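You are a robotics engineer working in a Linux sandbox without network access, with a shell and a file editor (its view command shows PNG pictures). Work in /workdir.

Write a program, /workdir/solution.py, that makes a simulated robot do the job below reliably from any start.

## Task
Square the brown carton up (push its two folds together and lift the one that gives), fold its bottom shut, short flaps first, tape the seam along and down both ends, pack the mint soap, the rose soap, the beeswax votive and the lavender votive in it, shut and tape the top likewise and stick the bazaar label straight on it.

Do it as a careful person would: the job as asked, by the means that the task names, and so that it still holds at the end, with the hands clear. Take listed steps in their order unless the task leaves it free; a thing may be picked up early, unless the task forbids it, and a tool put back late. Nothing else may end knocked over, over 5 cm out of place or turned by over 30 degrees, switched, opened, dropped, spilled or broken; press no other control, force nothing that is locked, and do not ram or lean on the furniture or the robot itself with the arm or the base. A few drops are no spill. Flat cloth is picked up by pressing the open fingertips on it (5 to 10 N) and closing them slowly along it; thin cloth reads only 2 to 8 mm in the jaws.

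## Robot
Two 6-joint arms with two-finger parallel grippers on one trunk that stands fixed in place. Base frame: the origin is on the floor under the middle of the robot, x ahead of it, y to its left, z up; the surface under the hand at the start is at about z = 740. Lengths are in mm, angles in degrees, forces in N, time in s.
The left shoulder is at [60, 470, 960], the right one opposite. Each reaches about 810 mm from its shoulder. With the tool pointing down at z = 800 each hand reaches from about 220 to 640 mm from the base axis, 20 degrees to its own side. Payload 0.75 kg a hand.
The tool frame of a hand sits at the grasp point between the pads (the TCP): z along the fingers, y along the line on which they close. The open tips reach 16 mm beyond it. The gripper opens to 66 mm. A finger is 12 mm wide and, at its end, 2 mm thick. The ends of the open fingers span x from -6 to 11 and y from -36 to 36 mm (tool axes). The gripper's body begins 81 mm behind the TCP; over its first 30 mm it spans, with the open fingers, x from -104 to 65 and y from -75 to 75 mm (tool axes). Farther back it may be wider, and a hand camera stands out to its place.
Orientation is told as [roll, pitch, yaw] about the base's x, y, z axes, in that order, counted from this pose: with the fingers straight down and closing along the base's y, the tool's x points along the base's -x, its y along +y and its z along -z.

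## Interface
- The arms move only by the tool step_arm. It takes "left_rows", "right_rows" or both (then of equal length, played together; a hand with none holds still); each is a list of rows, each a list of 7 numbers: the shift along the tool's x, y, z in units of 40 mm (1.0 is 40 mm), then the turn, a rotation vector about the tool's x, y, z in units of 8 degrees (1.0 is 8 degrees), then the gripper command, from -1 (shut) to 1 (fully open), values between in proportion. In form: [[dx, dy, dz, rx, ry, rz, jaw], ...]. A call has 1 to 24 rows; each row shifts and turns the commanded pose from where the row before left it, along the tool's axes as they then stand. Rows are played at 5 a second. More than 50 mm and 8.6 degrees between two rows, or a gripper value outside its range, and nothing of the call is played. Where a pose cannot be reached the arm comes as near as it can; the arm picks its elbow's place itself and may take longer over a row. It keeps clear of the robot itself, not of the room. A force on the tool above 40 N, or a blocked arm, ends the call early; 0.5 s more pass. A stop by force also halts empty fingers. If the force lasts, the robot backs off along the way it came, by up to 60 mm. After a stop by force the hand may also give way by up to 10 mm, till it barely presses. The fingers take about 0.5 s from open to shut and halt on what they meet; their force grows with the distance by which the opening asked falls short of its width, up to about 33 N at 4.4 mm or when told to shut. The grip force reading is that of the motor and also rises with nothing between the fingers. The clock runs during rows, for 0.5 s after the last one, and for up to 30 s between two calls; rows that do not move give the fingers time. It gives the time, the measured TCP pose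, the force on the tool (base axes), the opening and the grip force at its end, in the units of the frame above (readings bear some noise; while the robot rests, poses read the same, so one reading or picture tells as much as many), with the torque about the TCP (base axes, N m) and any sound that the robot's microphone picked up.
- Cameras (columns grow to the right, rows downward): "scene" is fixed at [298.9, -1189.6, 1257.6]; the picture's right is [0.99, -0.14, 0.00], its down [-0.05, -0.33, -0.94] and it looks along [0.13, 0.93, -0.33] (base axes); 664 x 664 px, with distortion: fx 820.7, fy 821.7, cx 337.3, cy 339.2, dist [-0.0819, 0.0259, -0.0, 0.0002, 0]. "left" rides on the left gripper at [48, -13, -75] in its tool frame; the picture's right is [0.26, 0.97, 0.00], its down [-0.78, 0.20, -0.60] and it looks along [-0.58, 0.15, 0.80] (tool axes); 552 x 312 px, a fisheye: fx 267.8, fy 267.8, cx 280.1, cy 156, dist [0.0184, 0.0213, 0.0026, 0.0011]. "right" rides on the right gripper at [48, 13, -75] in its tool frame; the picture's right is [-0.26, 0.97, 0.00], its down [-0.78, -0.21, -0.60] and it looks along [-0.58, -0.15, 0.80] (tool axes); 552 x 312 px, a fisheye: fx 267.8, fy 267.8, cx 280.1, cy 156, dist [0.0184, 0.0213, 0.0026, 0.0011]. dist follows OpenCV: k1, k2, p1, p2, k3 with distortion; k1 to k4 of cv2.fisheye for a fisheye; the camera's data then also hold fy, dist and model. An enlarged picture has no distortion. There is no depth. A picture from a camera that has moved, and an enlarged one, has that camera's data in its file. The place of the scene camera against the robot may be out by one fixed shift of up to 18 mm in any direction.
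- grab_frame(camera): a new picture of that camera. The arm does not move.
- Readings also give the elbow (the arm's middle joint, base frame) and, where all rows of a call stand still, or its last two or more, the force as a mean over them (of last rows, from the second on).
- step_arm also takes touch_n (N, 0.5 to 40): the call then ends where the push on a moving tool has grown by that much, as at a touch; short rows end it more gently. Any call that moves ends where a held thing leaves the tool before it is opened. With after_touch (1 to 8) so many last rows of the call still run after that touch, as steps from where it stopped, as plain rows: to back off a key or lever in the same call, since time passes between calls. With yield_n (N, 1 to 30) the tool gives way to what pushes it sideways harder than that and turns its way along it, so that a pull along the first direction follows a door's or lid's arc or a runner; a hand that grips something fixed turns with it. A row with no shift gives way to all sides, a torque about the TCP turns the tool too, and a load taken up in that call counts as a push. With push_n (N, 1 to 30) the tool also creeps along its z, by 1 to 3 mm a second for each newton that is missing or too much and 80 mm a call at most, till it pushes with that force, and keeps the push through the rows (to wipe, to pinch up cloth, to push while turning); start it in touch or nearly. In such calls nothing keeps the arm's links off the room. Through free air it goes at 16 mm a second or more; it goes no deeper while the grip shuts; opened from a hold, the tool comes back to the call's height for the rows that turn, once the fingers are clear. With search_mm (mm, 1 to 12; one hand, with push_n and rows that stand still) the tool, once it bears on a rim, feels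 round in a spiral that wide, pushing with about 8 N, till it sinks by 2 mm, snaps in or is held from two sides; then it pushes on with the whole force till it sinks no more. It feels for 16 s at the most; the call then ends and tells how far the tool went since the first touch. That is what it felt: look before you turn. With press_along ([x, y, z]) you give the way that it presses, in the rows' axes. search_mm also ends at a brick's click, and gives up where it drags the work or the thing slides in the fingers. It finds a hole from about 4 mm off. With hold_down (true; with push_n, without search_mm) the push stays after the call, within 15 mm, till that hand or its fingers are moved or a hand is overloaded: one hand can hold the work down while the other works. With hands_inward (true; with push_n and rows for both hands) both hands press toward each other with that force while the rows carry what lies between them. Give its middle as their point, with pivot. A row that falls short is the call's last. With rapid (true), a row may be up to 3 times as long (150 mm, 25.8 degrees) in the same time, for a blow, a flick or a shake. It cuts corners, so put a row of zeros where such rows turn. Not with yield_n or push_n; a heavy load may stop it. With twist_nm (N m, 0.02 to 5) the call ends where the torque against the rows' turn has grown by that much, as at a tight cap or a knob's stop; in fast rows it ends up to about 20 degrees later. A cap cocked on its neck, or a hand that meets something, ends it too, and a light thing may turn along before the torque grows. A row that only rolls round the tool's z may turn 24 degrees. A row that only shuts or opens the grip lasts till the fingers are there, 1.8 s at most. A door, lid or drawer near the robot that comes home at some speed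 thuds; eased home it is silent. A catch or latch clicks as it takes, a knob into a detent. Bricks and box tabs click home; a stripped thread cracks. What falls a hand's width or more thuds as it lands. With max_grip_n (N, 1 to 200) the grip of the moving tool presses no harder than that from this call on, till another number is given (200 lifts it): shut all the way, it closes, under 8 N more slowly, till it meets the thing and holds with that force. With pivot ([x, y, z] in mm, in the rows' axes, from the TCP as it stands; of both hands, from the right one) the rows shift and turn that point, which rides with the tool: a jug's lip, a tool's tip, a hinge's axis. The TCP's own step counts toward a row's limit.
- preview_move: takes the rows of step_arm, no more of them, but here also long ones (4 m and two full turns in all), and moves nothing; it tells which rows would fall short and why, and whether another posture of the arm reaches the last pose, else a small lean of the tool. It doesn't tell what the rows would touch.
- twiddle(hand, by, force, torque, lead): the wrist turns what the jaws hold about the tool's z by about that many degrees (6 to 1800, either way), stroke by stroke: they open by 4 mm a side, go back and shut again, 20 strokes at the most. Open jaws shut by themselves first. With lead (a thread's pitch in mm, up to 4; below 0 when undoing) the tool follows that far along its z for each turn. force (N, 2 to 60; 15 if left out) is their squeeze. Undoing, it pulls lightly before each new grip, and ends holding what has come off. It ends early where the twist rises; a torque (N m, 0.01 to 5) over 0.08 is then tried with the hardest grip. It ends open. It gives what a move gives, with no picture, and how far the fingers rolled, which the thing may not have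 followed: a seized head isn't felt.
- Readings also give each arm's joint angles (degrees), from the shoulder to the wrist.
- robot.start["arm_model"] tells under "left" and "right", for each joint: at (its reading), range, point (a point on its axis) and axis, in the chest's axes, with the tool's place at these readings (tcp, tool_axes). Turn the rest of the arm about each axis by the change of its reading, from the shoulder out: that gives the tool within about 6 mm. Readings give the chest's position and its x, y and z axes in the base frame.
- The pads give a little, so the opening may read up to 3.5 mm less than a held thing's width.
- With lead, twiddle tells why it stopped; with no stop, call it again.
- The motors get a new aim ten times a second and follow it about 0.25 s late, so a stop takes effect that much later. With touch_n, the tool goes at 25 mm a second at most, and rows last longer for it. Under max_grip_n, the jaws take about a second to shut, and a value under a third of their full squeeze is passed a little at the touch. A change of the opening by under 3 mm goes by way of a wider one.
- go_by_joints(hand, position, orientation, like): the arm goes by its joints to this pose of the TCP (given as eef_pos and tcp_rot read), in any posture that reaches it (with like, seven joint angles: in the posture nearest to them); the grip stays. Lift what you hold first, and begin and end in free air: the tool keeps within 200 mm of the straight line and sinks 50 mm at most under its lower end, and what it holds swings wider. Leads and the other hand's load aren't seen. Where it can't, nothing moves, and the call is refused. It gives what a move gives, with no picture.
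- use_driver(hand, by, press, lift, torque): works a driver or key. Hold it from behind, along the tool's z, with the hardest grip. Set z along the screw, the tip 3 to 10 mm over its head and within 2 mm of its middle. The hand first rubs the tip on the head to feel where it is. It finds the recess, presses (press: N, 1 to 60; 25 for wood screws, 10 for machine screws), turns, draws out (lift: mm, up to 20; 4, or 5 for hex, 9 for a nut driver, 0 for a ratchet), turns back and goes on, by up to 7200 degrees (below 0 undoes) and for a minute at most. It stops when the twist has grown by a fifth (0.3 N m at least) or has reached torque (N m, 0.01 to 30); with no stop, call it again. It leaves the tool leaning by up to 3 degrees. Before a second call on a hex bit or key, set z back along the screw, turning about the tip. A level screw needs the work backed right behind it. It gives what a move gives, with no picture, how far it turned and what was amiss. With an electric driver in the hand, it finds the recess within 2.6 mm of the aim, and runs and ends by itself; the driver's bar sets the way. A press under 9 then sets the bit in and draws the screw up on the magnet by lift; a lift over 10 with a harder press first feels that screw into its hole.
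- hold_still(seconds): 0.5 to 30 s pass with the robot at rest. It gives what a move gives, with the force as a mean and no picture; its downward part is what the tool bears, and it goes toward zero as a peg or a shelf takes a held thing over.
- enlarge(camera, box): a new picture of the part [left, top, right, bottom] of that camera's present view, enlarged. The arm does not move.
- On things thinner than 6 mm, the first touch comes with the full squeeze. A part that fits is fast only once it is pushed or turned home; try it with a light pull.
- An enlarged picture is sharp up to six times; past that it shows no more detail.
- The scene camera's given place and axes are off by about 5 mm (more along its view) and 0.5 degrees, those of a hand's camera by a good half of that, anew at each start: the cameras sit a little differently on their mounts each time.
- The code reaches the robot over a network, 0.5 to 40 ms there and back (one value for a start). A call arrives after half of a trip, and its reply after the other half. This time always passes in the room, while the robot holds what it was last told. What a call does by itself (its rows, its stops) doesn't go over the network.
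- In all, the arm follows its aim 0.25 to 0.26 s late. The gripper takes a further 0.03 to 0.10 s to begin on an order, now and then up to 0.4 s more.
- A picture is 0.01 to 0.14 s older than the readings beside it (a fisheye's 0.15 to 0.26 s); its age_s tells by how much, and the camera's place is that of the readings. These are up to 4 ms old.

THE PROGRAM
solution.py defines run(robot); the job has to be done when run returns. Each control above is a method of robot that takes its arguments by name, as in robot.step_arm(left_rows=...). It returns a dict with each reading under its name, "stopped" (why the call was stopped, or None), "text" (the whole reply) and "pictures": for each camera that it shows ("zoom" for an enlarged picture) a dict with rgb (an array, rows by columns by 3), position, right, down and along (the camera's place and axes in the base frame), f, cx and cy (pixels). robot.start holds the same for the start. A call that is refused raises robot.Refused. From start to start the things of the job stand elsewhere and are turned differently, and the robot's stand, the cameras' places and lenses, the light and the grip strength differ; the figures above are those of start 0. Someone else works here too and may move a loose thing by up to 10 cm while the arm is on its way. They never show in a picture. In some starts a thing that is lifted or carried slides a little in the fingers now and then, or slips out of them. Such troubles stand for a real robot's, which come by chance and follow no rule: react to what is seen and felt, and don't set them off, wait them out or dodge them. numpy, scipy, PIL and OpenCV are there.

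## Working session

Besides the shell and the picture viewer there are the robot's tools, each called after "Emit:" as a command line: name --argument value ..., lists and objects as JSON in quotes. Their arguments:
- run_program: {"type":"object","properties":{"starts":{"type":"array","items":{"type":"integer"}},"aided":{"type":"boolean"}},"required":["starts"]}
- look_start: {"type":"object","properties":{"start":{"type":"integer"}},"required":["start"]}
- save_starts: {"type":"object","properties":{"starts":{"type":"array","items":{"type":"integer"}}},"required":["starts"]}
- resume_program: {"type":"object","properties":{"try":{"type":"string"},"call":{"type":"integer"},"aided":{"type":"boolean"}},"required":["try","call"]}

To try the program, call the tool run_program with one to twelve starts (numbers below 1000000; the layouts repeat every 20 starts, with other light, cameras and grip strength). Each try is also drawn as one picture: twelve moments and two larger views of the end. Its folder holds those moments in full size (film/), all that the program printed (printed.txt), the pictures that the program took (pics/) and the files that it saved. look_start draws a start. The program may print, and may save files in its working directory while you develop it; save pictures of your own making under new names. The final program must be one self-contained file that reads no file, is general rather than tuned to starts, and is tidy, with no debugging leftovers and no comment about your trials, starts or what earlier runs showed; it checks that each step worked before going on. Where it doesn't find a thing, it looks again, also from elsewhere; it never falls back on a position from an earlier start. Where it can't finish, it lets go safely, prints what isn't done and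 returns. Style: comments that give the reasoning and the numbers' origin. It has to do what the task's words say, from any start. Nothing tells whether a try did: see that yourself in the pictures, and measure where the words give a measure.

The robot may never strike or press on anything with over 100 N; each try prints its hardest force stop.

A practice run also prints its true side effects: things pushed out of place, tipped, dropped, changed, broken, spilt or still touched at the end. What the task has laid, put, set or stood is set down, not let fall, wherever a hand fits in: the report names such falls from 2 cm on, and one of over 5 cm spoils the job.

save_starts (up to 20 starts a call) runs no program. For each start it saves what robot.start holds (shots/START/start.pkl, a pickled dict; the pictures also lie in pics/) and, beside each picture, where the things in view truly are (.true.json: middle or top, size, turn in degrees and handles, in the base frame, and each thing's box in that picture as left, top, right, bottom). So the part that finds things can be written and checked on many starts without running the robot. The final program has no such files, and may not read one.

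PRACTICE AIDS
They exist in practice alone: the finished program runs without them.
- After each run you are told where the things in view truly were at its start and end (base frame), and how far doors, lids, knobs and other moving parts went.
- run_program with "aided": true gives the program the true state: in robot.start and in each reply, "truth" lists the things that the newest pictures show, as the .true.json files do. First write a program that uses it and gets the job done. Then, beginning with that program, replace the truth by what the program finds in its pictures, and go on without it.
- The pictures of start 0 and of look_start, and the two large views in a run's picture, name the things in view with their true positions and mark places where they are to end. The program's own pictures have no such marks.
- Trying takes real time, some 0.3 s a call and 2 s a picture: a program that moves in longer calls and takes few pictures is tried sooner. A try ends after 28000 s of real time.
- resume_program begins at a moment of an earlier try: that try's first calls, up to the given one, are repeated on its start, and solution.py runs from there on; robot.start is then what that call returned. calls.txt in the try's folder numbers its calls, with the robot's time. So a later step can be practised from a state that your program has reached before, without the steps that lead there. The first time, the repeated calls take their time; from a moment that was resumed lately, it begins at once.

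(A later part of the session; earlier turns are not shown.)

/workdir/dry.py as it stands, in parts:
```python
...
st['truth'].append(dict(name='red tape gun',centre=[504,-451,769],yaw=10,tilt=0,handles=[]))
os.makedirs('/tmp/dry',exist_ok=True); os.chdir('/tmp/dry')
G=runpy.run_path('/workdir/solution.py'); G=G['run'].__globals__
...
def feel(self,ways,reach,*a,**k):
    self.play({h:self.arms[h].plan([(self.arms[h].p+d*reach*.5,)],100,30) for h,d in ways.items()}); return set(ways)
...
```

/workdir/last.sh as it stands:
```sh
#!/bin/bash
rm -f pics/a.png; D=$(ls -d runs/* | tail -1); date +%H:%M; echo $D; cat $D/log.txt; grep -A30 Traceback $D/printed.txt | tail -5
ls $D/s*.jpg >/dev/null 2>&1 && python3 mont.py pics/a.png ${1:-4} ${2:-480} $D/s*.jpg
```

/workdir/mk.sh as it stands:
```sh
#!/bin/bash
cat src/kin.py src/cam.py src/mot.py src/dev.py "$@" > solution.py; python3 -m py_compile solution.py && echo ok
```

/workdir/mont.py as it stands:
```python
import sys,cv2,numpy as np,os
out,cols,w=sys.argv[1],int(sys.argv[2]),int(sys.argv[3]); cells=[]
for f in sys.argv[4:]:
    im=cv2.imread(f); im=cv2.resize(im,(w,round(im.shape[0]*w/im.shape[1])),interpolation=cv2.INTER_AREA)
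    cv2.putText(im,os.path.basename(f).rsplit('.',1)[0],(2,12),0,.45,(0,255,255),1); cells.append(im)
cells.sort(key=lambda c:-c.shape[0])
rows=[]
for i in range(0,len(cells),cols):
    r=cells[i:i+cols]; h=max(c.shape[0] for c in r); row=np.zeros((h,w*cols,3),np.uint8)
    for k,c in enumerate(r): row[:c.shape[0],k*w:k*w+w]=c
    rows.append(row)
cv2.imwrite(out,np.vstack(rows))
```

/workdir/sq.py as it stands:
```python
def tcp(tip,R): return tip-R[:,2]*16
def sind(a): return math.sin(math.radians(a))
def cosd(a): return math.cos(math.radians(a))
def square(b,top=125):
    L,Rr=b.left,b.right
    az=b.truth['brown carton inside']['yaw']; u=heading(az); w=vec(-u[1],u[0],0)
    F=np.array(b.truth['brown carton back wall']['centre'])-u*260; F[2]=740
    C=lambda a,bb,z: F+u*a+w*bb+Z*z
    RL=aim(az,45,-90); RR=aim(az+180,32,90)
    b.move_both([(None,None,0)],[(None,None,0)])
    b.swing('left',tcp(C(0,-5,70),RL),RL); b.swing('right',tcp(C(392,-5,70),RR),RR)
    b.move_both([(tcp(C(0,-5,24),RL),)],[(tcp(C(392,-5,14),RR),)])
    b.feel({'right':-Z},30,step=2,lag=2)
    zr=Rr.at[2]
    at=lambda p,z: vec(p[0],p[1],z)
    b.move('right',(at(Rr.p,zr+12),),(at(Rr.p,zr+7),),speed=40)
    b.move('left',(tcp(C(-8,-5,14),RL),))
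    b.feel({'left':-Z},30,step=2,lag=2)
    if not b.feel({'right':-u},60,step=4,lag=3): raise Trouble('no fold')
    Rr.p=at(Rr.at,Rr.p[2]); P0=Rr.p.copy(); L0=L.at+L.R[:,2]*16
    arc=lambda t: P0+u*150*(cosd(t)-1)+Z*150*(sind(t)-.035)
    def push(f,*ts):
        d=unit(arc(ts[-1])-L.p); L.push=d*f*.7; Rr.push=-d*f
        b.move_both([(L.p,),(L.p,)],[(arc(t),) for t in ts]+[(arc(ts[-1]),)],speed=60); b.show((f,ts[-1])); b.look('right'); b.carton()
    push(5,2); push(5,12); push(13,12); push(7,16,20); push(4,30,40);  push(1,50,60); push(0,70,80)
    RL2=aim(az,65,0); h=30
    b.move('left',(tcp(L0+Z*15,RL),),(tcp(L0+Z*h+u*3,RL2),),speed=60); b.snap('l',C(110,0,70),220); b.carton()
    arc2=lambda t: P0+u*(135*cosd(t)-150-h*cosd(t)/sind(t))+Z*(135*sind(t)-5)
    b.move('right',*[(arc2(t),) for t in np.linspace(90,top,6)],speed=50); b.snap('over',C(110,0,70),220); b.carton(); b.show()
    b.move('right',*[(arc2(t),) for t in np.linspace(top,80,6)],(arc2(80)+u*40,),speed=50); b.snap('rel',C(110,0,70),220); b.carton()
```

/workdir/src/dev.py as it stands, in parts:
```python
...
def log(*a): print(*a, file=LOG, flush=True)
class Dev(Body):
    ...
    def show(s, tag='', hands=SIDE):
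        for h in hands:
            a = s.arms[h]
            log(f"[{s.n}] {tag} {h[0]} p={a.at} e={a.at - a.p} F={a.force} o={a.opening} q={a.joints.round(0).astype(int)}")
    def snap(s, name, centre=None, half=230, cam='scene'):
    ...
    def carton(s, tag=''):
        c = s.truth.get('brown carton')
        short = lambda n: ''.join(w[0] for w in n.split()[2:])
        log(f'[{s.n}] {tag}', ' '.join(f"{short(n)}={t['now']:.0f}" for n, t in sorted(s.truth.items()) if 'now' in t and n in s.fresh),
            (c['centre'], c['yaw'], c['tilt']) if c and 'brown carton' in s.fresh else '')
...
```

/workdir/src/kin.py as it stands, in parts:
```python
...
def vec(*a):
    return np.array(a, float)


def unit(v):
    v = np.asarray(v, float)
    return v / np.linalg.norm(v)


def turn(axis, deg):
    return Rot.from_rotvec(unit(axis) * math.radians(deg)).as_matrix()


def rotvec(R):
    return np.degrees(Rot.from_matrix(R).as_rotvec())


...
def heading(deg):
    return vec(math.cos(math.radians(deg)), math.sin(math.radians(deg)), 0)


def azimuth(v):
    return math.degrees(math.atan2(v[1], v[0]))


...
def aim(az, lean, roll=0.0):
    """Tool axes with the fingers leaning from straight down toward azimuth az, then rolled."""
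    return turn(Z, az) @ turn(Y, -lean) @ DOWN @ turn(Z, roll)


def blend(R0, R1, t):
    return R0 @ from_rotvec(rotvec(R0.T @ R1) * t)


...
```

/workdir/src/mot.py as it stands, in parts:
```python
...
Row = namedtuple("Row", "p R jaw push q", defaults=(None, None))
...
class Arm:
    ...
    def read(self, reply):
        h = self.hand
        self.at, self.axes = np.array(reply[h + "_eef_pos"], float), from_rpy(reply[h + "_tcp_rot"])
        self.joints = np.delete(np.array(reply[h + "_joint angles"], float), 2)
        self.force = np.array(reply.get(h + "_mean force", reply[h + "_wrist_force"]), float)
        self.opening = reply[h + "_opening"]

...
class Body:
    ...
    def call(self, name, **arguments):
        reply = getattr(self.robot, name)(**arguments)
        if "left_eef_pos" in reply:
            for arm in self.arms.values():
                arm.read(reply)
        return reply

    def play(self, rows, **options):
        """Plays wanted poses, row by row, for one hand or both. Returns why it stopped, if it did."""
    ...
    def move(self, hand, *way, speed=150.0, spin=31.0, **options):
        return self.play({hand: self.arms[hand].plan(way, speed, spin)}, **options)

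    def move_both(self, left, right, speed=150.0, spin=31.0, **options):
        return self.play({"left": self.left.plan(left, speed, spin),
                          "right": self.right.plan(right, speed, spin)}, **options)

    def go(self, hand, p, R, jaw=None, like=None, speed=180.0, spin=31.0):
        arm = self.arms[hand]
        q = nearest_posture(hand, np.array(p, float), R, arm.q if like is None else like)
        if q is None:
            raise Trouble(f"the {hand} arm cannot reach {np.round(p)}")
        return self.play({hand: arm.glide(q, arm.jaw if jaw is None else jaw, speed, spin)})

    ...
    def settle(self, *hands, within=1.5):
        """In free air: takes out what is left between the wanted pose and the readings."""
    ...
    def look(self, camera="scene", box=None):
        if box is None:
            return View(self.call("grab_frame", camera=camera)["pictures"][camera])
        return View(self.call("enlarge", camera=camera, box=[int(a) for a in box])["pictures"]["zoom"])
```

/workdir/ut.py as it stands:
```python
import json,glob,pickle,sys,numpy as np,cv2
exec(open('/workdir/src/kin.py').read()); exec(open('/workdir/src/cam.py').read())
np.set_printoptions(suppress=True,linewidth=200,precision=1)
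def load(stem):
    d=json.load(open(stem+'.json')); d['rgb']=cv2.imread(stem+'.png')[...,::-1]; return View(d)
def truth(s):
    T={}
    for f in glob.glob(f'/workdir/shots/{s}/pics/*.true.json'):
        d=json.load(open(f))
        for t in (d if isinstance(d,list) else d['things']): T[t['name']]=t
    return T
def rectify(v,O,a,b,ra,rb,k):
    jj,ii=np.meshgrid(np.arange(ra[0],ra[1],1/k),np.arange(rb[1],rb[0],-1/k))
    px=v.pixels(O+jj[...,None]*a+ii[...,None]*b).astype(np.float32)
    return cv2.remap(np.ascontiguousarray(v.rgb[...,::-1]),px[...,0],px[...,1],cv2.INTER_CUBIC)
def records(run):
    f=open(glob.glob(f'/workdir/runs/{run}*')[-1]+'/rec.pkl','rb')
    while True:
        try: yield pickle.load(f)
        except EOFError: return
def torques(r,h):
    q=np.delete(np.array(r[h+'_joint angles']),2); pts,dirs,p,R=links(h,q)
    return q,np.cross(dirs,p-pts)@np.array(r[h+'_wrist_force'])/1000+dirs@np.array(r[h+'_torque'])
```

View /workdir/pics/a.png

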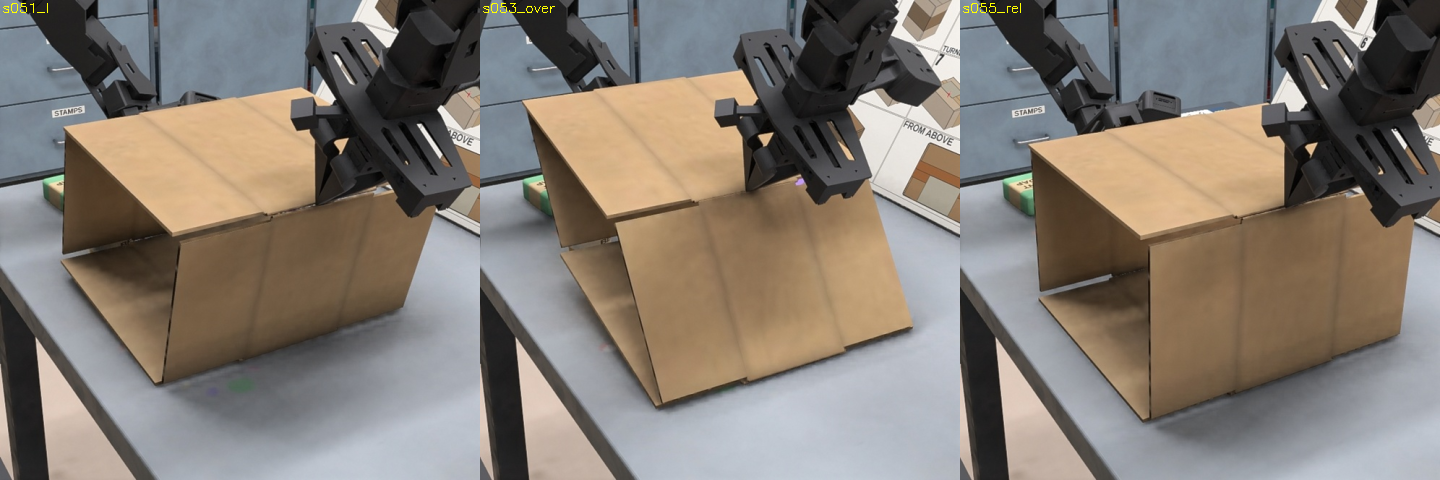

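```bash
cd /workdir; python3 - <<'E'
s=open('sq.py').read()
i=s.index("    push(5,2)")
s=s[:i]+'''    push(5,2); push(5,12); push(13,12); push(7,16,20); push(4,30,40);  push(1,50,60); push(0,70,80,90)
    b.move('right',(arc(90)-Z*2,))
    b.move('left',(L.p+Z*8-u*5,),(L.p-u*60+Z*90,),speed=80); b.look('right'); b.carton()
    b.move('right',*[(arc(t)-Z*2,) for t in np.linspace(90,top,6)],(None,),speed=50); b.snap('over',C(110,0,70),220); b.carton(); b.show()
    b.move('right',*[(arc(t),) for t in np.linspace(top,90,6)],(arc(90)+Z*40+u*15,),speed=50); b.snap('rel',C(110,0,70),220); b.carton()
def tube(b):
    T=b.truth; l=np.array(T['brown carton left wall']['centre']); r=np.array(T['brown carton right wall']['centre'])
    return (l+r)/2, azimuth(r-l)
def carry(b,poses,f=5,speed=90):
    """poses: (left tip middle, left R, right tip, right R) waypoints"""
    rows={'left':[],'right':[]}
    for a,c in zip(poses,poses[1:]):
        n=max(1,math.ceil(max(np.linalg.norm(c[0]-a[0])*5/speed,np.linalg.norm(c[2]-a[2])*5/speed,np.linalg.norm(rotvec(a[1].T@c[1]))/5,np.linalg.norm(rotvec(a[3].T@c[3]))/5)))
        for k in range(1,n+1):
            t=k/n; l=a[0]+(c[0]-a[0])*t; r=a[2]+(c[2]-a[2])*t; Rl=blend(a[1],c[1],t); Rr=blend(a[3],c[3],t); d=unit(r-l)
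            rows['left'].append(Row(tcp(l,Rl),Rl,b.left.jaw,d*f)); rows['right'].append(Row(tcp(r,Rr),Rr,b.right.jaw,-d*f))
    return b.play(rows)
def tip(a): return a.p+a.R[:,2]*16
def stand(b,goal,gaz):
    L,Rr=b.left,b.right
    C,az=tube(b); u=heading(az); up=20
    RL=aim(az,90,90); RR=aim(az+180,55,0)
    b.move('right',(Rr.p+u*90,),)
    b.go('right',tcp(C+u*150+Z*(up+60),RR),RR); 
    b.go('left',tcp(C-u*150+Z*(up+70),RL),RL,jaw=60)
    b.move_both([(tcp(C-u*135+Z*up,RL),)],[(tcp(C+u*135+Z*up,RR),)]); b.settle('left','right'); b.show('pre')
    b.snap('pre',C,220)
    b.feel({'left':u,'right':-u},50,step=4,lag=4)
    for a in (L,Rr): a.p=a.p+u*np.dot(a.at-a.p,u)
    l0,r0=tip(L),tip(Rr); M0=(l0+r0)/2; half=np.linalg.norm(r0-l0)/2; log('half',half)
    def pose(C,az,roll,lean=90,raz=0,rlean=55):
        u=heading(az); M=C+turn(u,-roll)@(Z*up)
        return M-u*half,aim(az,lean,90-roll),M+u*half,aim(az+180+raz,rlean,0)
    C=M0-Z*up; H=vec(C[0],C[1],905)
    p0=(l0,RL,r0,RR)
    carry(b,[p0,p0]); b.snap('clamp',C,220); b.carton(); b.show()
    carry(b,[p0,pose(H,az,0)]); b.snap('lift',H,220); b.carton(); b.show()
    way=[pose(H,az,r) for r in (0,30,60,90)]
    carry(b,way); b.snap('roll',H,220); b.carton(); b.show()
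    G=vec(goal[0],goal[1],885)
    way=[way[-1]]+[pose(H+(G-H)*t,az+(gaz-az)*t,90,90-25*t,-35*t,55) for t in np.linspace(0,1,7)[1:]]
    carry(b,way); b.snap('yaw',G,220); b.carton(); b.show()
    G[2]=864
    carry(b,[way[-1],pose(G,gaz,90,65,-35,55)],speed=40); b.snap('down',G,220); b.carton(); b.show()
    u=heading(gaz); L.push=Rr.push=np.zeros(3)
    b.move_both([(L.p,),(L.p,),(L.p-u*30,)],[(Rr.p,),(Rr.p,),(Rr.p+u*30,)],speed=50); b.snap('rel',G,220); b.carton(); b.show()
'''
open('sq.py','w').write(s)
E
cat > exp.py <<'E'
def run(robot):
    b=Dev(robot); square(b); stand(b,(420,-120),-25)
E
./mk.sh sq.py exp.py; sed -i "s/^os.makedirs/for t in st['truth']:\n    if os.environ.get('T') and t['name'] in eval(os.environ['T']): t['centre']=eval(os.environ['T'])[t['name']]\nos.makedirs/" dry.py; T="{'brown carton left wall':[461,70,819],'brown carton right wall':[461,-150,819]}" python3 dry.py 13; grep -a " p=" /tmp/dry/log.txt | tail -14 | cut -c1-150
```

```text
ok
[18] (4, 40) l p=[452.3  72.8 749. ] e=[-2.7 -6.5 -1.3] F=[ 0.4 -0.1 -0.3] o=0.0 q=[ 33  49  88  72  39 -25]
[18] (4, 40) r p=[ 454.1 -263.1  854.3] e=[-2.1 11.3  6.7] F=[-0.1 -0.3  1.6] o=0.0 q=[ 14  23 106  42  51 -15]
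[20] (1, 60) l p=[456.   78.3 747.2] e=[ 1.  -1.  -3.1] F=[ 0.4 -0.1 -0.3] o=0.0 q=[ 32  49  89  72  39 -25]
[20] (1, 60) r p=[ 456.5 -230.6  887.7] e=[0.3 3.9 6.6] F=[-0.1 -0.3  1.6] o=0.0 q=[ 19  21 101  39  53  -5]
[22] (0, 90) l p=[457.   80.1 746.4] e=[ 2.   0.8 -3.9] F=[ 0.4 -0.1 -0.3] o=0.0 q=[ 32  49  89  72  39 -25]
[22] (0, 90) r p=[ 457.6 -158.2  897.8] e=[ 1.4  1.3 -3.4] F=[-0.1 -0.3  1.6] o=0.0 q=[27 25 92 36 53  8]
[28]  l p=[453.9 140.9 843.5] e=[-1.1  1.6  3.2] F=[ 0.4 -0.1 -0.3] o=0.0 q=[ 25  32  99  63  46 -19]
[28]  r p=[457.  -72.  868.2] e=[ 0.8  1.4 -3.8] F=[-0.1 -0.3  1.6] o=0.0 q=[36 36 80 34 49 17]
[38] pre l p=[461.2 112.2 841.8] e=[0.2 1.2 2.8] F=[ 0.4 -0.1 -0.3] o=60.0 q=[ 22  52  96 108  79 120]
[38] pre r p=[ 459.7 -189.4  851.4] e=[-1.3 -1.3  3.2] F=[-0.1 -0.3  1.6] o=0.0 q=[  16   32  104   74   55 -126]
[42]  l p=[451.   72.4 835.6] e=[-10.  -12.4  -3.4] F=[ 0.4 -0.1 -0.3] o=60.0 q=[ 27  54  93 111  76 121]
[42]  r p=[ 454.3 -148.1  847. ] e=[-6.7 13.7 -1.1] F=[-0.1 -0.3  1.6] o=0.0 q=[  22   34  101   76   53 -124]
[44]  l p=[448.4  73.2 928.3] e=[-12.6 -11.6   3.3] F=[ 0.4 -0.1 -0.3] o=60.0 q=[ 27  40  98 109  73 129]
[44]  r p=[ 453.1 -147.9  943.5] e=[-7.9 13.9  9.3] F=[-0.1 -0.3  1.6] o=0.0 q=[  22   23   99   67   57 -109]Traceback (most recent call last):
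  File "/workdir/dry.py", line 37, in <module>
    m=Mock(); G['run'](m); print('dry ok',m.n,'calls',round(m.t),'s')
              ~~~~~~~~^^^
  File "/workdir/solution.py", line 509, in run
    b=Dev(robot); square(b); stand(b,(420,-120),-25)
                             ~~~~~^^^^^^^^^^^^^^^^^^
  File "/workdir/solution.py", line 500, in stand
    carry(b,way); b.snap('roll',H,220); b.carton(); b.show()
    ~~~~~^^^^^^^
  File "/workdir/solution.py", line 478, in carry
    return b.play(rows)
           ~~~~~~^^^^^^
  File "/workdir/solution.py", line 413, in play
    r = super().play(rows, **k)
  File "/workdir/solution.py", line 295, in play
    steps = {h: self.arms[h].commands(r + r[-1:] * (n - len(r))) for h, r in rows.items()}
                ~~~~~~~~~~~~~~~~~~~~~^^^^^^^^^^^^^^^^^^^^^^^^^^^
  File "/workdir/solution.py", line 240, in commands
    raise Trouble(f"the {self.hand} arm cannot reach {np.round(p)} that way")
<run_path>.Trouble: the left arm cannot reach [475.  85. 919.] that way
```

```bash
cd /workdir; sed -i "s/b.go('left',tcp(C-u\*150+Z\*(up+70),RL),RL,jaw=60)/b.go('left',tcp(C-u*150+Z*(up+70),RL),RL,jaw=60,like=vec(22,50,96,-72,-79,-60))/; s/b.go('right',tcp(C+u\*150+Z\*(up+60),RR),RR)/b.go('right',tcp(C+u*150+Z*(up+60),RR),RR)/" sq.py; ./mk.sh sq.py exp.py;  T="{'brown carton left wall':[461,70,819],'brown carton right wall':[461,-150,819]}" python3 dry.py 13 2>&1 | tail -2; grep -a " p=" /tmp/dry/log.txt | tail -14 | cut -c1-150
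```

```text
ok
    raise Trouble(f"the {self.hand} arm cannot reach {np.round(p)} that way")
<run_path>.Trouble: the right arm cannot reach [ 561. -172.  873.] that way
[28]  l p=[453.9 140.9 843.5] e=[-1.1  1.6  3.2] F=[ 0.4 -0.1 -0.3] o=0.0 q=[ 25  32  99  63  46 -19]
[28]  r p=[457.  -72.  868.2] e=[ 0.8  1.4 -3.8] F=[-0.1 -0.3  1.6] o=0.0 q=[36 36 80 34 49 17]
[38] pre l p=[461.2 112.2 841.8] e=[0.2 1.2 2.8] F=[ 0.4 -0.1 -0.3] o=60.0 q=[ 22  52  96 -72 -79 -60]
[38] pre r p=[ 459.7 -189.4  851.4] e=[-1.3 -1.3  3.2] F=[-0.1 -0.3  1.6] o=0.0 q=[  16   32  104   74   55 -126]
[42]  l p=[451.   72.4 835.6] e=[-10.  -12.4  -3.4] F=[ 0.4 -0.1 -0.3] o=60.0 q=[ 27  54  93 -69 -76 -59]
[42]  r p=[ 454.3 -148.1  847. ] e=[-6.7 13.7 -1.1] F=[-0.1 -0.3  1.6] o=0.0 q=[  22   34  101   76   53 -124]
[44]  l p=[448.4  73.2 928.3] e=[-12.6 -11.6   3.3] F=[ 0.4 -0.1 -0.3] o=60.0 q=[ 27  40  98 -71 -73 -51]
[44]  r p=[ 453.1 -147.9  943.5] e=[-7.9 13.9  9.3] F=[-0.1 -0.3  1.6] o=0.0 q=[  22   23   99   67   57 -109]
[46]  l p=[471.   73.2 902.2] e=[-10.  -11.7  -2.8] F=[ 0.4 -0.1 -0.3] o=60.0 q=[ 25  46  91 -72 -74  40]
[46]  r p=[ 475.5 -148.6  913.3] e=[-5.5 13.1 -0.9] F=[-0.1 -0.3  1.6] o=0.0 q=[  20   29   95   68   57 -111]
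[48]  l p=[329.7 -45.2 890.4] e=[13.   4.6 -1.4] F=[ 0.4 -0.1 -0.3] o=60.0 q=[ 77  36  94  88 -47 -58]
[48]  r p=[ 519.9 -142.9  890.3] e=[-13.7  16.3  -3.9] F=[-0.1 -0.3  1.6] o=0.0 q=[  19   59   43   53   95 -107]
[50]  l p=[329.5 -44.6 868.8] e=[12.8  5.2 -2. ] F=[ 0.4 -0.1 -0.3] o=60.0 q=[ 77  39  94  85 -47 -54]
[50]  r p=[ 518.5 -143.3  865.1] e=[-15.   15.9  -8. ] F=[-0.1 -0.3  1.6] o=0.0 q=[  19   60   45   53   93 -109]
```

```bash
cd /workdir; sed -i "s/90-25\*t,-35\*t,55)/90-12*t,-35*t,55-5*t)/; s/pose(G,gaz,90,65,-35,55)/pose(G,gaz,90,78,-35,50)/; s/(Rr.p+u\*30,)\]/(Rr.p+u*15-Rr.R[:,2]*15,)]/" sq.py; sed -i 's/(420,-120),-25/(410,-130),-28/' exp.py; ./mk.sh sq.py exp.py;  T="{'brown carton left wall':[461,70,819],'brown carton right wall':[461,-150,819]}" python3 dry.py 13 2>&1 | tail -2; grep -a " p=" /tmp/dry/log.txt | tail -4 | cut -c1-150
```

```text
ok
dry ok 52 calls 61 s
[50]  l p=[321.4 -50.4 866.4] e=[11.8  3.5 -0.9] F=[ 0.4 -0.1 -0.3] o=60.0 q=[ 79  43  97  66 -57 -37]
[50]  r p=[ 506.1 -158.4  867. ] e=[-14.9  15.9  -7.3] F=[-0.1 -0.3  1.6] o=0.0 q=[  19   52   59   50   85 -112]
[52]  l p=[282.2 -38.6 871.3] e=[-0.9  1.2  4. ] F=[ 0.4 -0.1 -0.3] o=60.0 q=[ 83  40 103  68 -60 -35]
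[52]  r p=[ 539.9 -193.3  879.6] e=[ 0.5 -1.7 -4.3] F=[-0.1 -0.3  1.6] o=0.0 q=[  14   54   51   48   90 -109]
```

Emit:
run_program --starts '[13]' --aided true

```text
start 13: the program ran to its end; ended at 87 s after 87 calls; force stops 0; side effects: bazaar label is still touched; bazaar label does not stay where it was left; picture: runs/028_start13/film.png
truly, at the start (base frame, mm): brown carton middle [460.0, -50.0, 742.0], turned -90.0 degrees; mint soap middle [413.0, 246.0, 753.0], turned -174.0 degrees; brown carton inside top [415.0, -50.0, 818.0], turned -90.0 degrees; rose soap middle [516.0, 263.0, 753.0], turned -86.0 degrees; beeswax votive middle [401.0, 97.0, 758.0], turned 82.0 degrees; lavender votive middle [643.0, 102.0, 758.0], turned 173.0 degrees; bazaar label middle [625.0, 220.0, 815.0], turned -90.0 degrees; brown carton front bottom flap middle [371.0, -50.0, 742.0], turned to 0.0 degrees (shut 90.0, open 0.0); brown carton left bottom flap middle [375.0, -15.0, 748.0], turned to 0.0 degrees (shut 90.0, open 0.0); brown carton back bottom flap middle [371.0, -200.0, 751.0], turned to 0.0 degrees (shut 90.0, open 0.0); brown carton left wall middle [460.0, -15.0, 748.0], turned to 2.0 degrees (shut 90.0, open 0.0); brown carton back wall middle [460.0, -200.0, 751.0], turned to 178.0 degrees (shut 90.0, open 0.0); brown carton right bottom flap middle [375.0, -235.0, 744.0], turned to -0.0 degrees (shut 90.0, open 0.0); label feeder middle [651.0, 220.0, 777.0], turned -90.0 degrees; brown carton right wall middle [460.0, -235.0, 744.0], turned to 2.0 degrees (shut 90.0, open 0.0); brown carton left top flap middle [545.0, -15.0, 748.0], turned to 0.0 degrees (shut 90.0, open 0.0)
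truly, at the end (base frame, mm): brown carton middle [448.0, -5.0, 742.0], turned -81.0 degrees; mint soap middle [413.0, 246.0, 753.0], turned -174.0 degrees; brown carton inside top [404.0, -12.0, 818.0], turned -81.0 degrees; rose soap middle [516.0, 263.0, 753.0], turned -86.0 degrees; beeswax votive middle [399.0, 124.0, 758.0], turned 78.0 degrees; bazaar label middle [311.0, -43.0, 843.0], turned -76.0 degrees; brown carton right top flap middle [558.0, -155.0, 794.0], turned to -0.0 degrees (shut 90.0, open 0.0); brown carton back top flap middle [553.0, -97.0, 849.0], turned to 1.5 degrees (shut 90.0, open 0.0); brown carton left bottom flap middle [355.0, 38.0, 797.0], turned to 0.1 degrees (shut 90.0, open 0.0); brown carton back wall middle [465.0, -111.0, 850.0], turned to 135.9 degrees (shut 90.0, open 0.0); brown carton right wall middle [475.0, -168.0, 795.0], turned to 44.1 degrees (shut 90.0, open 0.0); brown carton back bottom flap middle [378.0, -126.0, 849.0], turned to 1.6 degrees (shut 90.0, open 0.0); brown carton front bottom flap middle [360.0, -19.0, 742.0], turned to 0.2 degrees (shut 90.0, open 0.0); brown carton right bottom flap middle [391.0, -182.0, 794.0], turned to -0.0 degrees (shut 90.0, open 0.0); brown carton left wall middle [439.0, 52.0, 797.0], turned to 44.1 degrees (shut 90.0, open 0.0); brown carton front top flap middle [536.0, 9.0, 742.0], turned to 0.0 degrees (shut 90.0, open 0.0)
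truly, parts that move: brown carton front bottom flap turns from 90 (shut) to 0 (open) degrees: 0 at the start, 0 to 0.2 on the way, 0.2 at the end; brown carton left bottom flap turns from 90 (shut) to 0 (open) degrees: 0 at the start, 0 to 0.1 on the way, 0.1 at the end; brown carton back bottom flap turns from 90 (shut) to 0 (open) degrees: 0 at the start, 0 to 1.6 on the way, 1.6 at the end; brown carton left wall turns from 90 (shut) to 0 (open) degrees: 2 at the start, 2 to 125.5 on the way, 44.1 at the end; brown carton back wall turns from 90 (shut) to 0 (open) degrees: 178 at the start, 54.5 to 178 on the way, 135.9 at the end; brown carton right bottom flap turns from 90 (shut) to 0 (open) degrees: -0 at the start, -0 to -0 on the way, -0 at the end; brown carton right wall turns from 90 (shut) to 0 (open) degrees: 2 at the start, 2 to 125.5 on the way, 44.1 at the end; brown carton left top flap turns from 90 (shut) to 0 (open) degrees: 0 at the start, 0 to 0 on the way, 0 at the end
```

```bash
cd /workdir; ./last.sh 3 480 | cut -c1-150 | tail -n +25
```

```text
[48] (0, 90) r p=[ 462.7 -161.6  904.4] e=[ 5.2 -5.7  1.2] F=[-7.  -6.6  2.8] o=0.2 q=[27 25 92 36 53  8]
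[49]  bbf=0 btf=0 bw=91 lbf=0 ltf=0 lw=89 rbf=-0 rtf=-0 rw=89 ([463.0, -38.0, 743.0], -90.0, 0)
[52]  bbf=0 btf=0 bw=91 lbf=0 ltf=0 lw=89 rbf=-0 rtf=-0 rw=89 ([463.0, -38.0, 742.0], -90.0, 0)
[54]  bbf=0 btf=0 bw=54 lbf=0 ltf=0 lw=126 rbf=-0 rtf=-0 rw=126 ([465.0, -39.0, 744.0], -91.0, 1)
[54]  l p=[459.2 148.2 832.4] e=[ 4.2  8.9 -4.9] F=[ 8.9  0.  -6.3] o=0.1 q=[ 24  34  98  62  46 -20]
[54]  r p=[464.  -71.9 879.8] e=[ 6.5 -2.   5.8] F=[-7.8 -7.   7.3] o=0.2 q=[36 35 79 33 50 18]
[56]  bbf=0 btf=0 bw=115 lbf=0 ltf=0 lw=65 rbf=-0 rtf=-0 rw=65 ([464.0, -40.0, 742.0], -90.0, 0)
[61] pre l p=[464.3  79.7 830.4] e=[ 0.3  0.2 -1.1] F=[-6.7  3.5  5.9] o=60.2 q=[ 25  55  91 -69 -76 -59]
[61] pre r p=[ 463.9 -219.3  839.4] e=[-0.1  0.3 -1.3] F=[-6.6 -1.3  3.1] o=0.2 q=[  12   33  105   72   57 -129]
[75] feel left True [469.5  59.1 829.3] lag [-0.2 -0.6 -0.4 -0.1  1.5  4.1] F [-6.4  5.2  4.9]
[75] feel right False [ 467.2 -172.2  838.8] lag [0.5 0.8 1.5 1.5 3.1 5.  4.6 4.8 4.7 4.8 4.5 4.1 4.6] F [-7.1 -4.1  2.6]
half 101.09678364568806
[77]  bbf=0 btf=0 bw=138 lbf=0 ltf=0 lw=42 rbf=-0 rtf=-0 rw=42 ([454.0, -28.0, 775.0], -91.0, 17)
[77]  l p=[458.2  52.7 827.2] e=[-5.8 -6.4 -4.3] F=[ 6.8 -2.9 -5.4] o=60.0 q=[ 28  57  88 -67 -74 -58]
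[77]  r p=[ 459.7 -165.7  838.5] e=[-4.3  6.5 -2.2] F=[ 7.2  1.6 -4.9] o=0.2 q=[  19   35  102   75   54 -126]
[79]  bbf=0 btf=0 bw=126 lbf=0 ltf=0 lw=54 rbf=-0 rtf=-0 rw=54 ([458.0, -30.0, 792.0], -91.0, 25)
[79]  l p=[456.2  51.2 917.8] e=[-7.8 -7.9 -7.2] F=[ 8.7 -5.  -7.9] o=60.4 q=[ 29  44  93 -70 -71 -50]
[79]  r p=[ 458.3 -164.4  931.7] e=[-5.7  7.8 -2.5] F=[ 1.5  0.2 -6.6] o=0.2 q=[  19   24  100   67   58 -110]
[81]  bbf=0 btf=0 bw=111 lbf=0 ltf=0 lw=69 rbf=-0 rtf=-0 rw=69 ([451.0, -11.0, 760.0], -84.0, 10)
[81]  l p=[472.4  47.9 903. ] e=[-11.6 -11.2  -2. ] F=[-7.8  3.4  4.6] o=60.4 q=[ 28  48  87 -71 -72  42]
[81]  r p=[ 475.7 -159.6  914. ] e=[-8.3 12.6 -0.2] F=[-7.7 -3.2  1.4] o=0.2 q=[  19   29   95   66   59 -112]
[83]  bbf=0 btf=2 bw=122 fbf=0 lbf=0 lw=58 rbf=-0 rtf=-0 rw=58 ([448.0, -7.0, 742.0], -81.0, 0)
[83]  l p=[328.9 -52.4 888. ] e=[12.6  5.1 -0.3] F=[-1.1  8.8  4.4] o=60.3 q=[ 78  41  97  67 -55 -40]
[83]  r p=[ 501.6 -156.5  892.3] e=[-12.6  14.2  -3. ] F=[-13.4  -4.5   1.6] o=0.2 q=[  19   48   60   50   86 -110]
[85]  bbf=1 btf=2 bw=133 fbf=0 lbf=0 lw=47 rbf=-0 rtf=-0 rw=47 ([448.0, -6.0, 742.0], -81.0, 0)
[85]  l p=[328.5 -52.9 869.2] e=[12.2  4.6  1.9] F=[-1.5  8.4  5.3] o=60.3 q=[ 78  43  96  66 -56 -38]
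[85]  r p=[ 501.7 -156.9  871.6] e=[-12.5  13.8  -2.7] F=[ 1.2 -0.9  3.1] o=0.2 q=[  19   50   61   49   84 -112]
[87]  bbf=2 btf=2 bw=136 fbf=0 lbf=0 lw=44 rbf=-0 rtf=-0 rw=44 ([448.0, -5.0, 742.0], -81.0, 0)
[87]  l p=[290.2 -42.7 861.9] e=[ 0.4  0.7 -5.4] F=[ 2.6 -9.1 -7.8] o=60.4 q=[ 82  42 101  68 -59 -35]
[87]  r p=[ 532.7 -188.9  880.9] e=[ 0.  -0.9 -3. ] F=[-15.4  -2.9   1.2] o=0.2 q=[  15   53   54   48   88 -110]
```

View /workdir/pics/a.png

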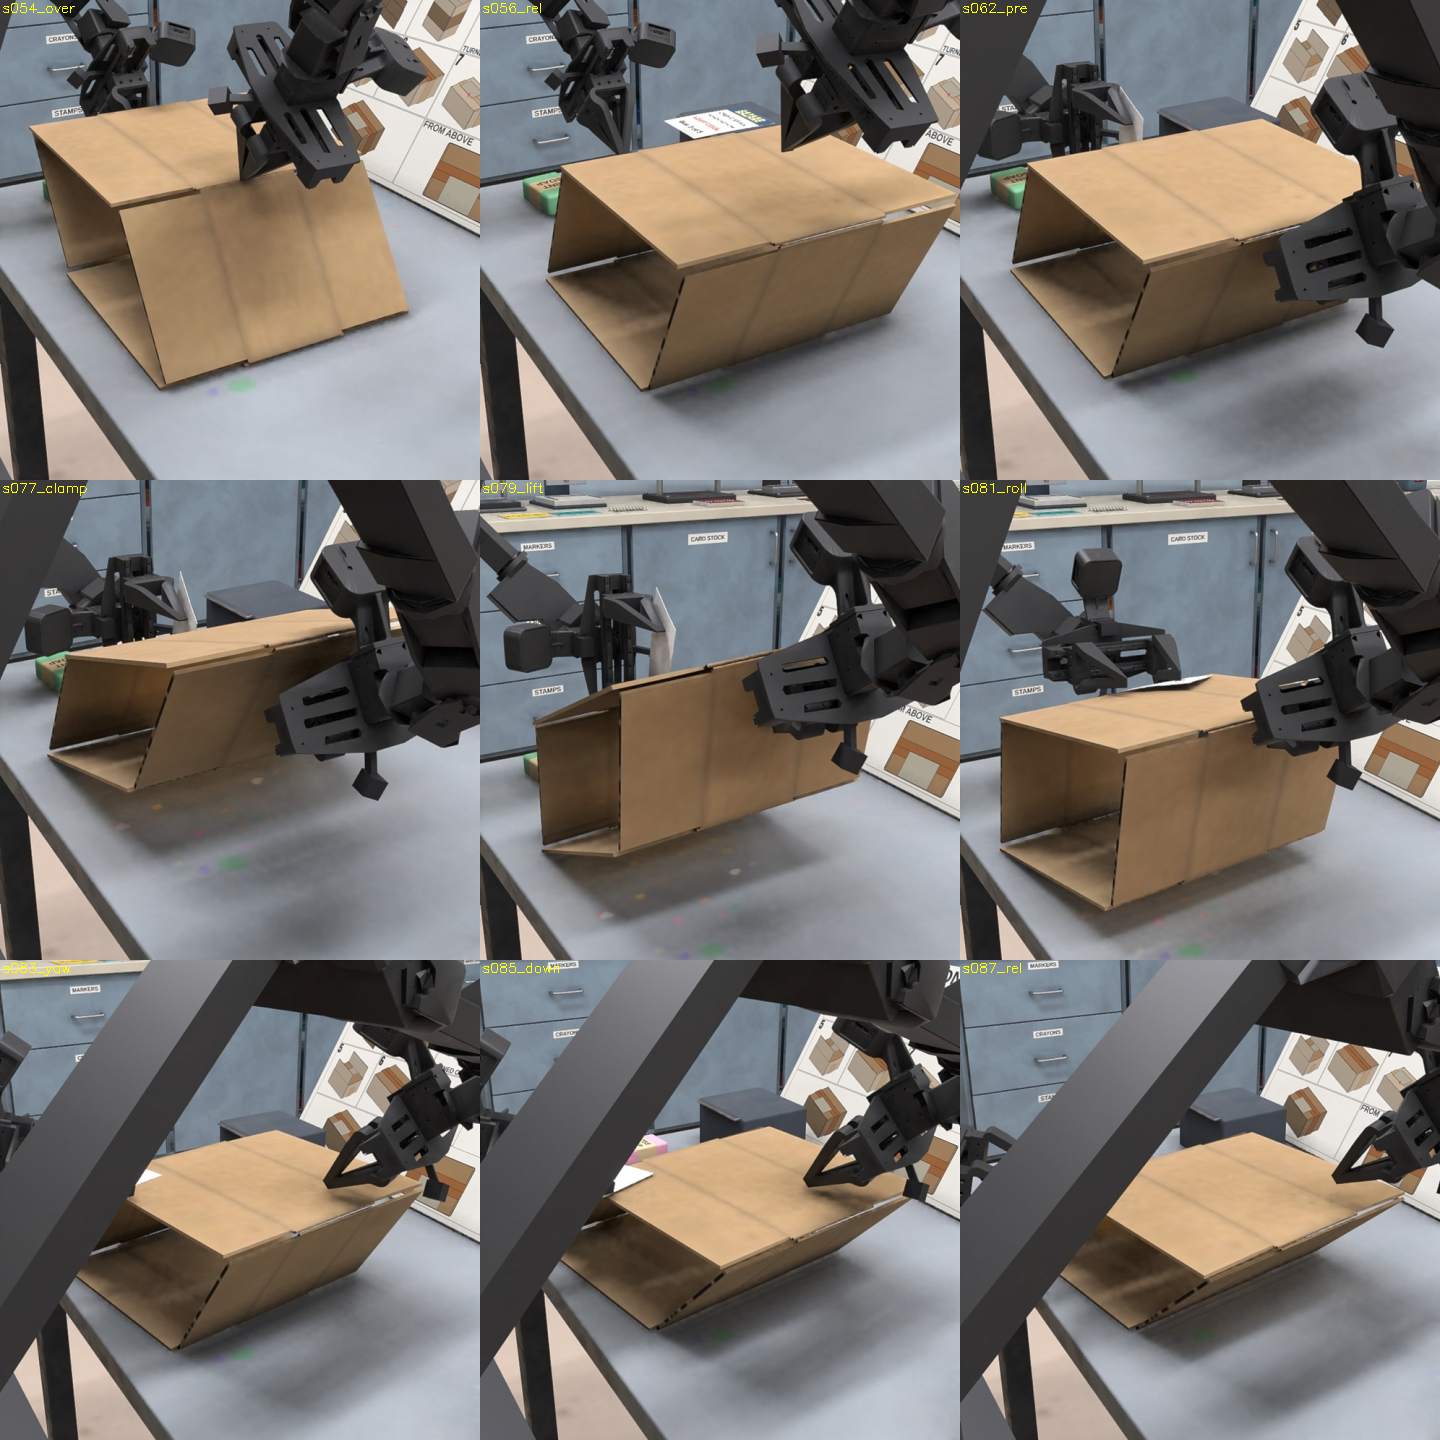

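```bash
cd /workdir
python3 - <<'E'
s=open('sq.py').read()
a=s.index("    b.move('right',*[(arc(t),) for t in np.linspace(top,90,6)]"); c=s.index("def tube")
s=s[:a]+'''    b.move('right',*[(arc(t)-Z*1.5,) for t in np.linspace(top,90,6)],(None,),speed=50); b.look('right'); b.carton()
def lock(b):
    L,Rr=b.left,b.right; b.look()
    C,az=tube(b); u=heading(az); w=heading(az+90)
    H=C-u*110-w*48+Z*12; R=aim(az+72,75,0)
    P=lambda a,r=52: tcp(H+r*(-w*cosd(a)+u*sind(a)),R)
    b.go('left',P(-45)+Z*40,R); b.move('left',(P(-45),))
    for top in (90,135):
        b.move('left',*[(P(a),) for a in np.linspace(top-110 if top==90 else 90,top,9)],speed=70); b.snap('fold',C,200); b.carton(); b.show()
        if top==90:
            b.move('left',(P(90)-w*60,),speed=70); b.snap('back',C,200); b.carton()
            b.move('left',(P(45,60),),(P(60),),(P(90),),speed=70)
    b.move('left',(P(135)-w*100,),speed=70); b.snap('back',C,200); b.carton()
    b.move('right',(Rr.p+Z*40,),speed=50); b.snap('rel',C,200); b.carton()
    b.call('hold_still',seconds=10); b.snap('later',C,200); b.carton()
'''+s[c:]
open('sq.py','w').write(s)
E
cat > exp.py <<'E'
def run(robot):
    b=Dev(robot); square(b); lock(b)
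E
./mk.sh sq.py exp.py;  T="{'brown carton left wall':[461,70,819],'brown carton right wall':[461,-150,819]}" python3 dry.py 13 2>&1 | tail -2; grep -a " p=" /tmp/dry/log.txt | tail -4 | cut -c1-150
```

```text
ok
dry ok 46 calls 46 s
[35]  l p=[399.3  22.1 831. ] e=[ 1.  -0.7 -4.2] F=[ 0.4 -0.1 -0.3] o=0.0 q=[ 68  44 102  63 -56 -31]
[35]  r p=[ 454.8 -160.7  903.1] e=[-1.4 -1.3  3.4] F=[-0.1 -0.3  1.6] o=0.0 q=[27 24 93 37 53  7]
[40]  l p=[435.4  38.8 838.6] e=[0.3 0.8 3.5] F=[ 0.4 -0.1 -0.3] o=0.0 q=[ 63  43 103  58 -53 -29]
[40]  r p=[ 454.8 -160.7  903.1] e=[-1.4 -1.3  3.4] F=[-0.1 -0.3  1.6] o=0.0 q=[27 24 93 37 53  7]
```

Emit:
run_program --starts '[13]' --aided true

```text
start 13: the program ran to its end; ended at 75 s after 72 calls; force stops 0; side effects: none; picture: runs/029_start13/film.png
truly, at the start (base frame, mm): brown carton middle [460.0, -50.0, 742.0], turned -90.0 degrees; mint soap middle [413.0, 246.0, 753.0], turned -174.0 degrees; brown carton inside top [415.0, -50.0, 818.0], turned -90.0 degrees; rose soap middle [516.0, 263.0, 753.0], turned -86.0 degrees; beeswax votive middle [401.0, 97.0, 758.0], turned 82.0 degrees; lavender votive middle [643.0, 102.0, 758.0], turned 173.0 degrees; bazaar label middle [625.0, 220.0, 815.0], turned -90.0 degrees; brown carton front bottom flap middle [371.0, -50.0, 742.0], turned to 0.0 degrees (shut 90.0, open 0.0); brown carton left bottom flap middle [375.0, -15.0, 748.0], turned to 0.0 degrees (shut 90.0, open 0.0); brown carton back bottom flap middle [371.0, -200.0, 751.0], turned to 0.0 degrees (shut 90.0, open 0.0); brown carton left wall middle [460.0, -15.0, 748.0], turned to 2.0 degrees (shut 90.0, open 0.0); brown carton back wall middle [460.0, -200.0, 751.0], turned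 to 178.0 degrees (shut 90.0, open 0.0); brown carton right bottom flap middle [375.0, -235.0, 744.0], turned to -0.0 degrees (shut 90.0, open 0.0); label feeder middle [651.0, 220.0, 777.0], turned -90.0 degrees; brown carton right wall middle [460.0, -235.0, 744.0], turned to 2.0 degrees (shut 90.0, open 0.0); brown carton left top flap middle [545.0, -15.0, 748.0], turned to 0.0 degrees (shut 90.0, open 0.0)
truly, at the end (base frame, mm): brown carton middle [542.0, -34.0, 742.0], turned -89.0 degrees; mint soap middle [413.0, 246.0, 753.0], turned -174.0 degrees; brown carton inside top [497.0, -35.0, 819.0], turned -89.0 degrees; rose soap middle [516.0, 263.0, 753.0], turned -86.0 degrees; beeswax votive middle [401.0, 118.0, 758.0], turned 82.0 degrees; bazaar label middle [625.0, 220.0, 815.0], turned -90.0 degrees; brown carton back bottom flap middle [454.0, -94.0, 884.0], turned to -0.1 degrees (shut 90.0, open 0.0); brown carton left bottom flap middle [455.0, 42.0, 812.0], turned to 6.3 degrees (shut 90.0, open 0.0); brown carton back wall middle [543.0, -92.0, 884.0], turned to 112.7 degrees (shut 90.0, open 0.0); brown carton right bottom flap middle [460.0, -177.0, 812.0], turned to -0.0 degrees (shut 90.0, open 0.0); brown carton right wall middle [545.0, -175.0, 812.0], turned to 67.3 degrees (shut 90.0, open 0.0); brown carton front bottom flap middle [453.0, -37.0, 742.0], turned to -0.0 degrees (shut 90.0, open 0.0); brown carton back top flap middle [632.0, -90.0, 884.0], turned to 0.0 degrees (shut 90.0, open 0.0); brown carton left wall middle [540.0, 49.0, 814.0], turned to 67.3 degrees (shut 90.0, open 0.0); brown carton right top flap middle [630.0, -173.0, 812.0], turned to -0.0 degrees (shut 90.0, open 0.0); brown carton left top flap middle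 [624.0, 51.0, 814.0], turned to 0.2 degrees (shut 90.0, open 0.0)
truly, parts that move: brown carton front bottom flap turns from 90 (shut) to 0 (open) degrees: 0 at the start, 0 to 0.1 on the way, -0 at the end; brown carton left bottom flap turns from 90 (shut) to 0 (open) degrees: 0 at the start, 0 to 14.1 on the way, 6.3 at the end; brown carton back bottom flap turns from 90 (shut) to 0 (open) degrees: 0 at the start, -0.1 to 0 on the way, -0.1 at the end; brown carton left wall turns from 90 (shut) to 0 (open) degrees: 2 at the start, 2 to 125.7 on the way, 67.3 at the end; brown carton back wall turns from 90 (shut) to 0 (open) degrees: 178 at the start, 54.3 to 178 on the way, 112.7 at the end; brown carton right bottom flap turns from 90 (shut) to 0 (open) degrees: -0 at the start, -0 to -0 on the way, -0 at the end; brown carton right wall turns from 90 (shut) to 0 (open) degrees: 2 at the start, 2 to 125.7 on the way, 67.3 at the end; brown carton left top flap turns from 90 (shut) to 0 (open) degrees: 0 at the start, 0 to 0.2 on the way, 0.2 at the end
```

```bash
cd /workdir; ./last.sh 4 360 | cut -c1-150 | tail -n +26
```

```text
[49]  bbf=0 btf=0 bw=91 lbf=0 ltf=0 lw=89 rbf=-0 rtf=-0 rw=89 ([464.0, -37.0, 743.0], -89.0, 0)
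[52]  bbf=0 btf=0 bw=91 lbf=0 ltf=0 lw=89 rbf=-0 rtf=-0 rw=89 ([464.0, -37.0, 742.0], -89.0, 0)
[54]  bbf=0 btf=0 bw=54 lbf=0 ltf=0 lw=126 rbf=-0 rtf=-0 rw=126 ([466.0, -38.0, 744.0], -90.0, 1)
[54]  l p=[459.8 148.9 832.2] e=[ 4.8  9.6 -5.1] F=[ 7.7 -0.7 -5.5] o=0.1 q=[ 24  34  99  62  46 -20]
[54]  r p=[465.5 -71.  879.5] e=[ 6.6 -2.2  5.4] F=[-7.  -6.4  6.8] o=0.2 q=[36 36 78 34 50 18]
[56]  bbf=0 btf=0 bw=89 lbf=0 ltf=0 lw=91 rbf=-0 rtf=-0 rw=91 ([465.0, -39.0, 742.0], -90.0, 0)
[61]  bbf=0 btf=0 bw=80 fbf=0 lbf=12 ltf=0 lw=100 rbf=-0 rtf=-0 rw=100 ([523.0, -68.0, 743.0], -84.0, 1)
[61]  l p=[404.   30.2 831.9] e=[ 2.5  4.7 -3.2] F=[-4.6  9.6  4. ] o=0.1 q=[ 67  44 103  64 -56 -31]
[61]  r p=[ 465.9 -162.5  904.7] e=[ 7.  -7.7  3. ] F=[5.6 1.1 0.1] o=0.2 q=[26 25 91 36 54  8]
[63]  bbf=0 btf=0 bw=84 fbf=0 lbf=6 lw=96 rbf=-0 rtf=-0 rw=96 ([497.0, -43.0, 742.0], -73.0, 0)
[66]  bbf=-0 btf=0 bw=84 fbf=0 lbf=9 ltf=0 lw=96 rbf=-0 rtf=-0 rw=96 ([556.0, -60.0, 742.0], -90.0, 0)
[66]  l p=[438.6  43.  829.9] e=[ 0.4  2.1 -5.2] F=[ 2.2 -7.6 -8.4] o=0.1 q=[ 62  44 102  58 -53 -29]
[66]  r p=[ 463.1 -160.   904.2] e=[ 4.2 -5.2  2.5] F=[ 3.8  0.8 -0.4] o=0.2 q=[27 25 91 36 54  8]
[68]  bbf=-0 btf=0 bw=92 fbf=0 ftf=0 lbf=6 lw=88 rbf=-0 rtf=-0 rw=88 ([542.0, -35.0, 742.0], -88.0, 0)
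[70]  bbf=-0 btf=0 bw=113 fbf=-0 lbf=6 ltf=0 lw=67 rbf=-0 rtf=-0 rw=67 ([542.0, -34.0, 742.0], -89.0, 0)
[72]  bbf=-0 btf=0 bw=113 fbf=-0 lbf=6 ltf=0 lw=67 rbf=-0 rtf=-0 rw=67 ([542.0, -34.0, 742.0], -89.0, 0)
```

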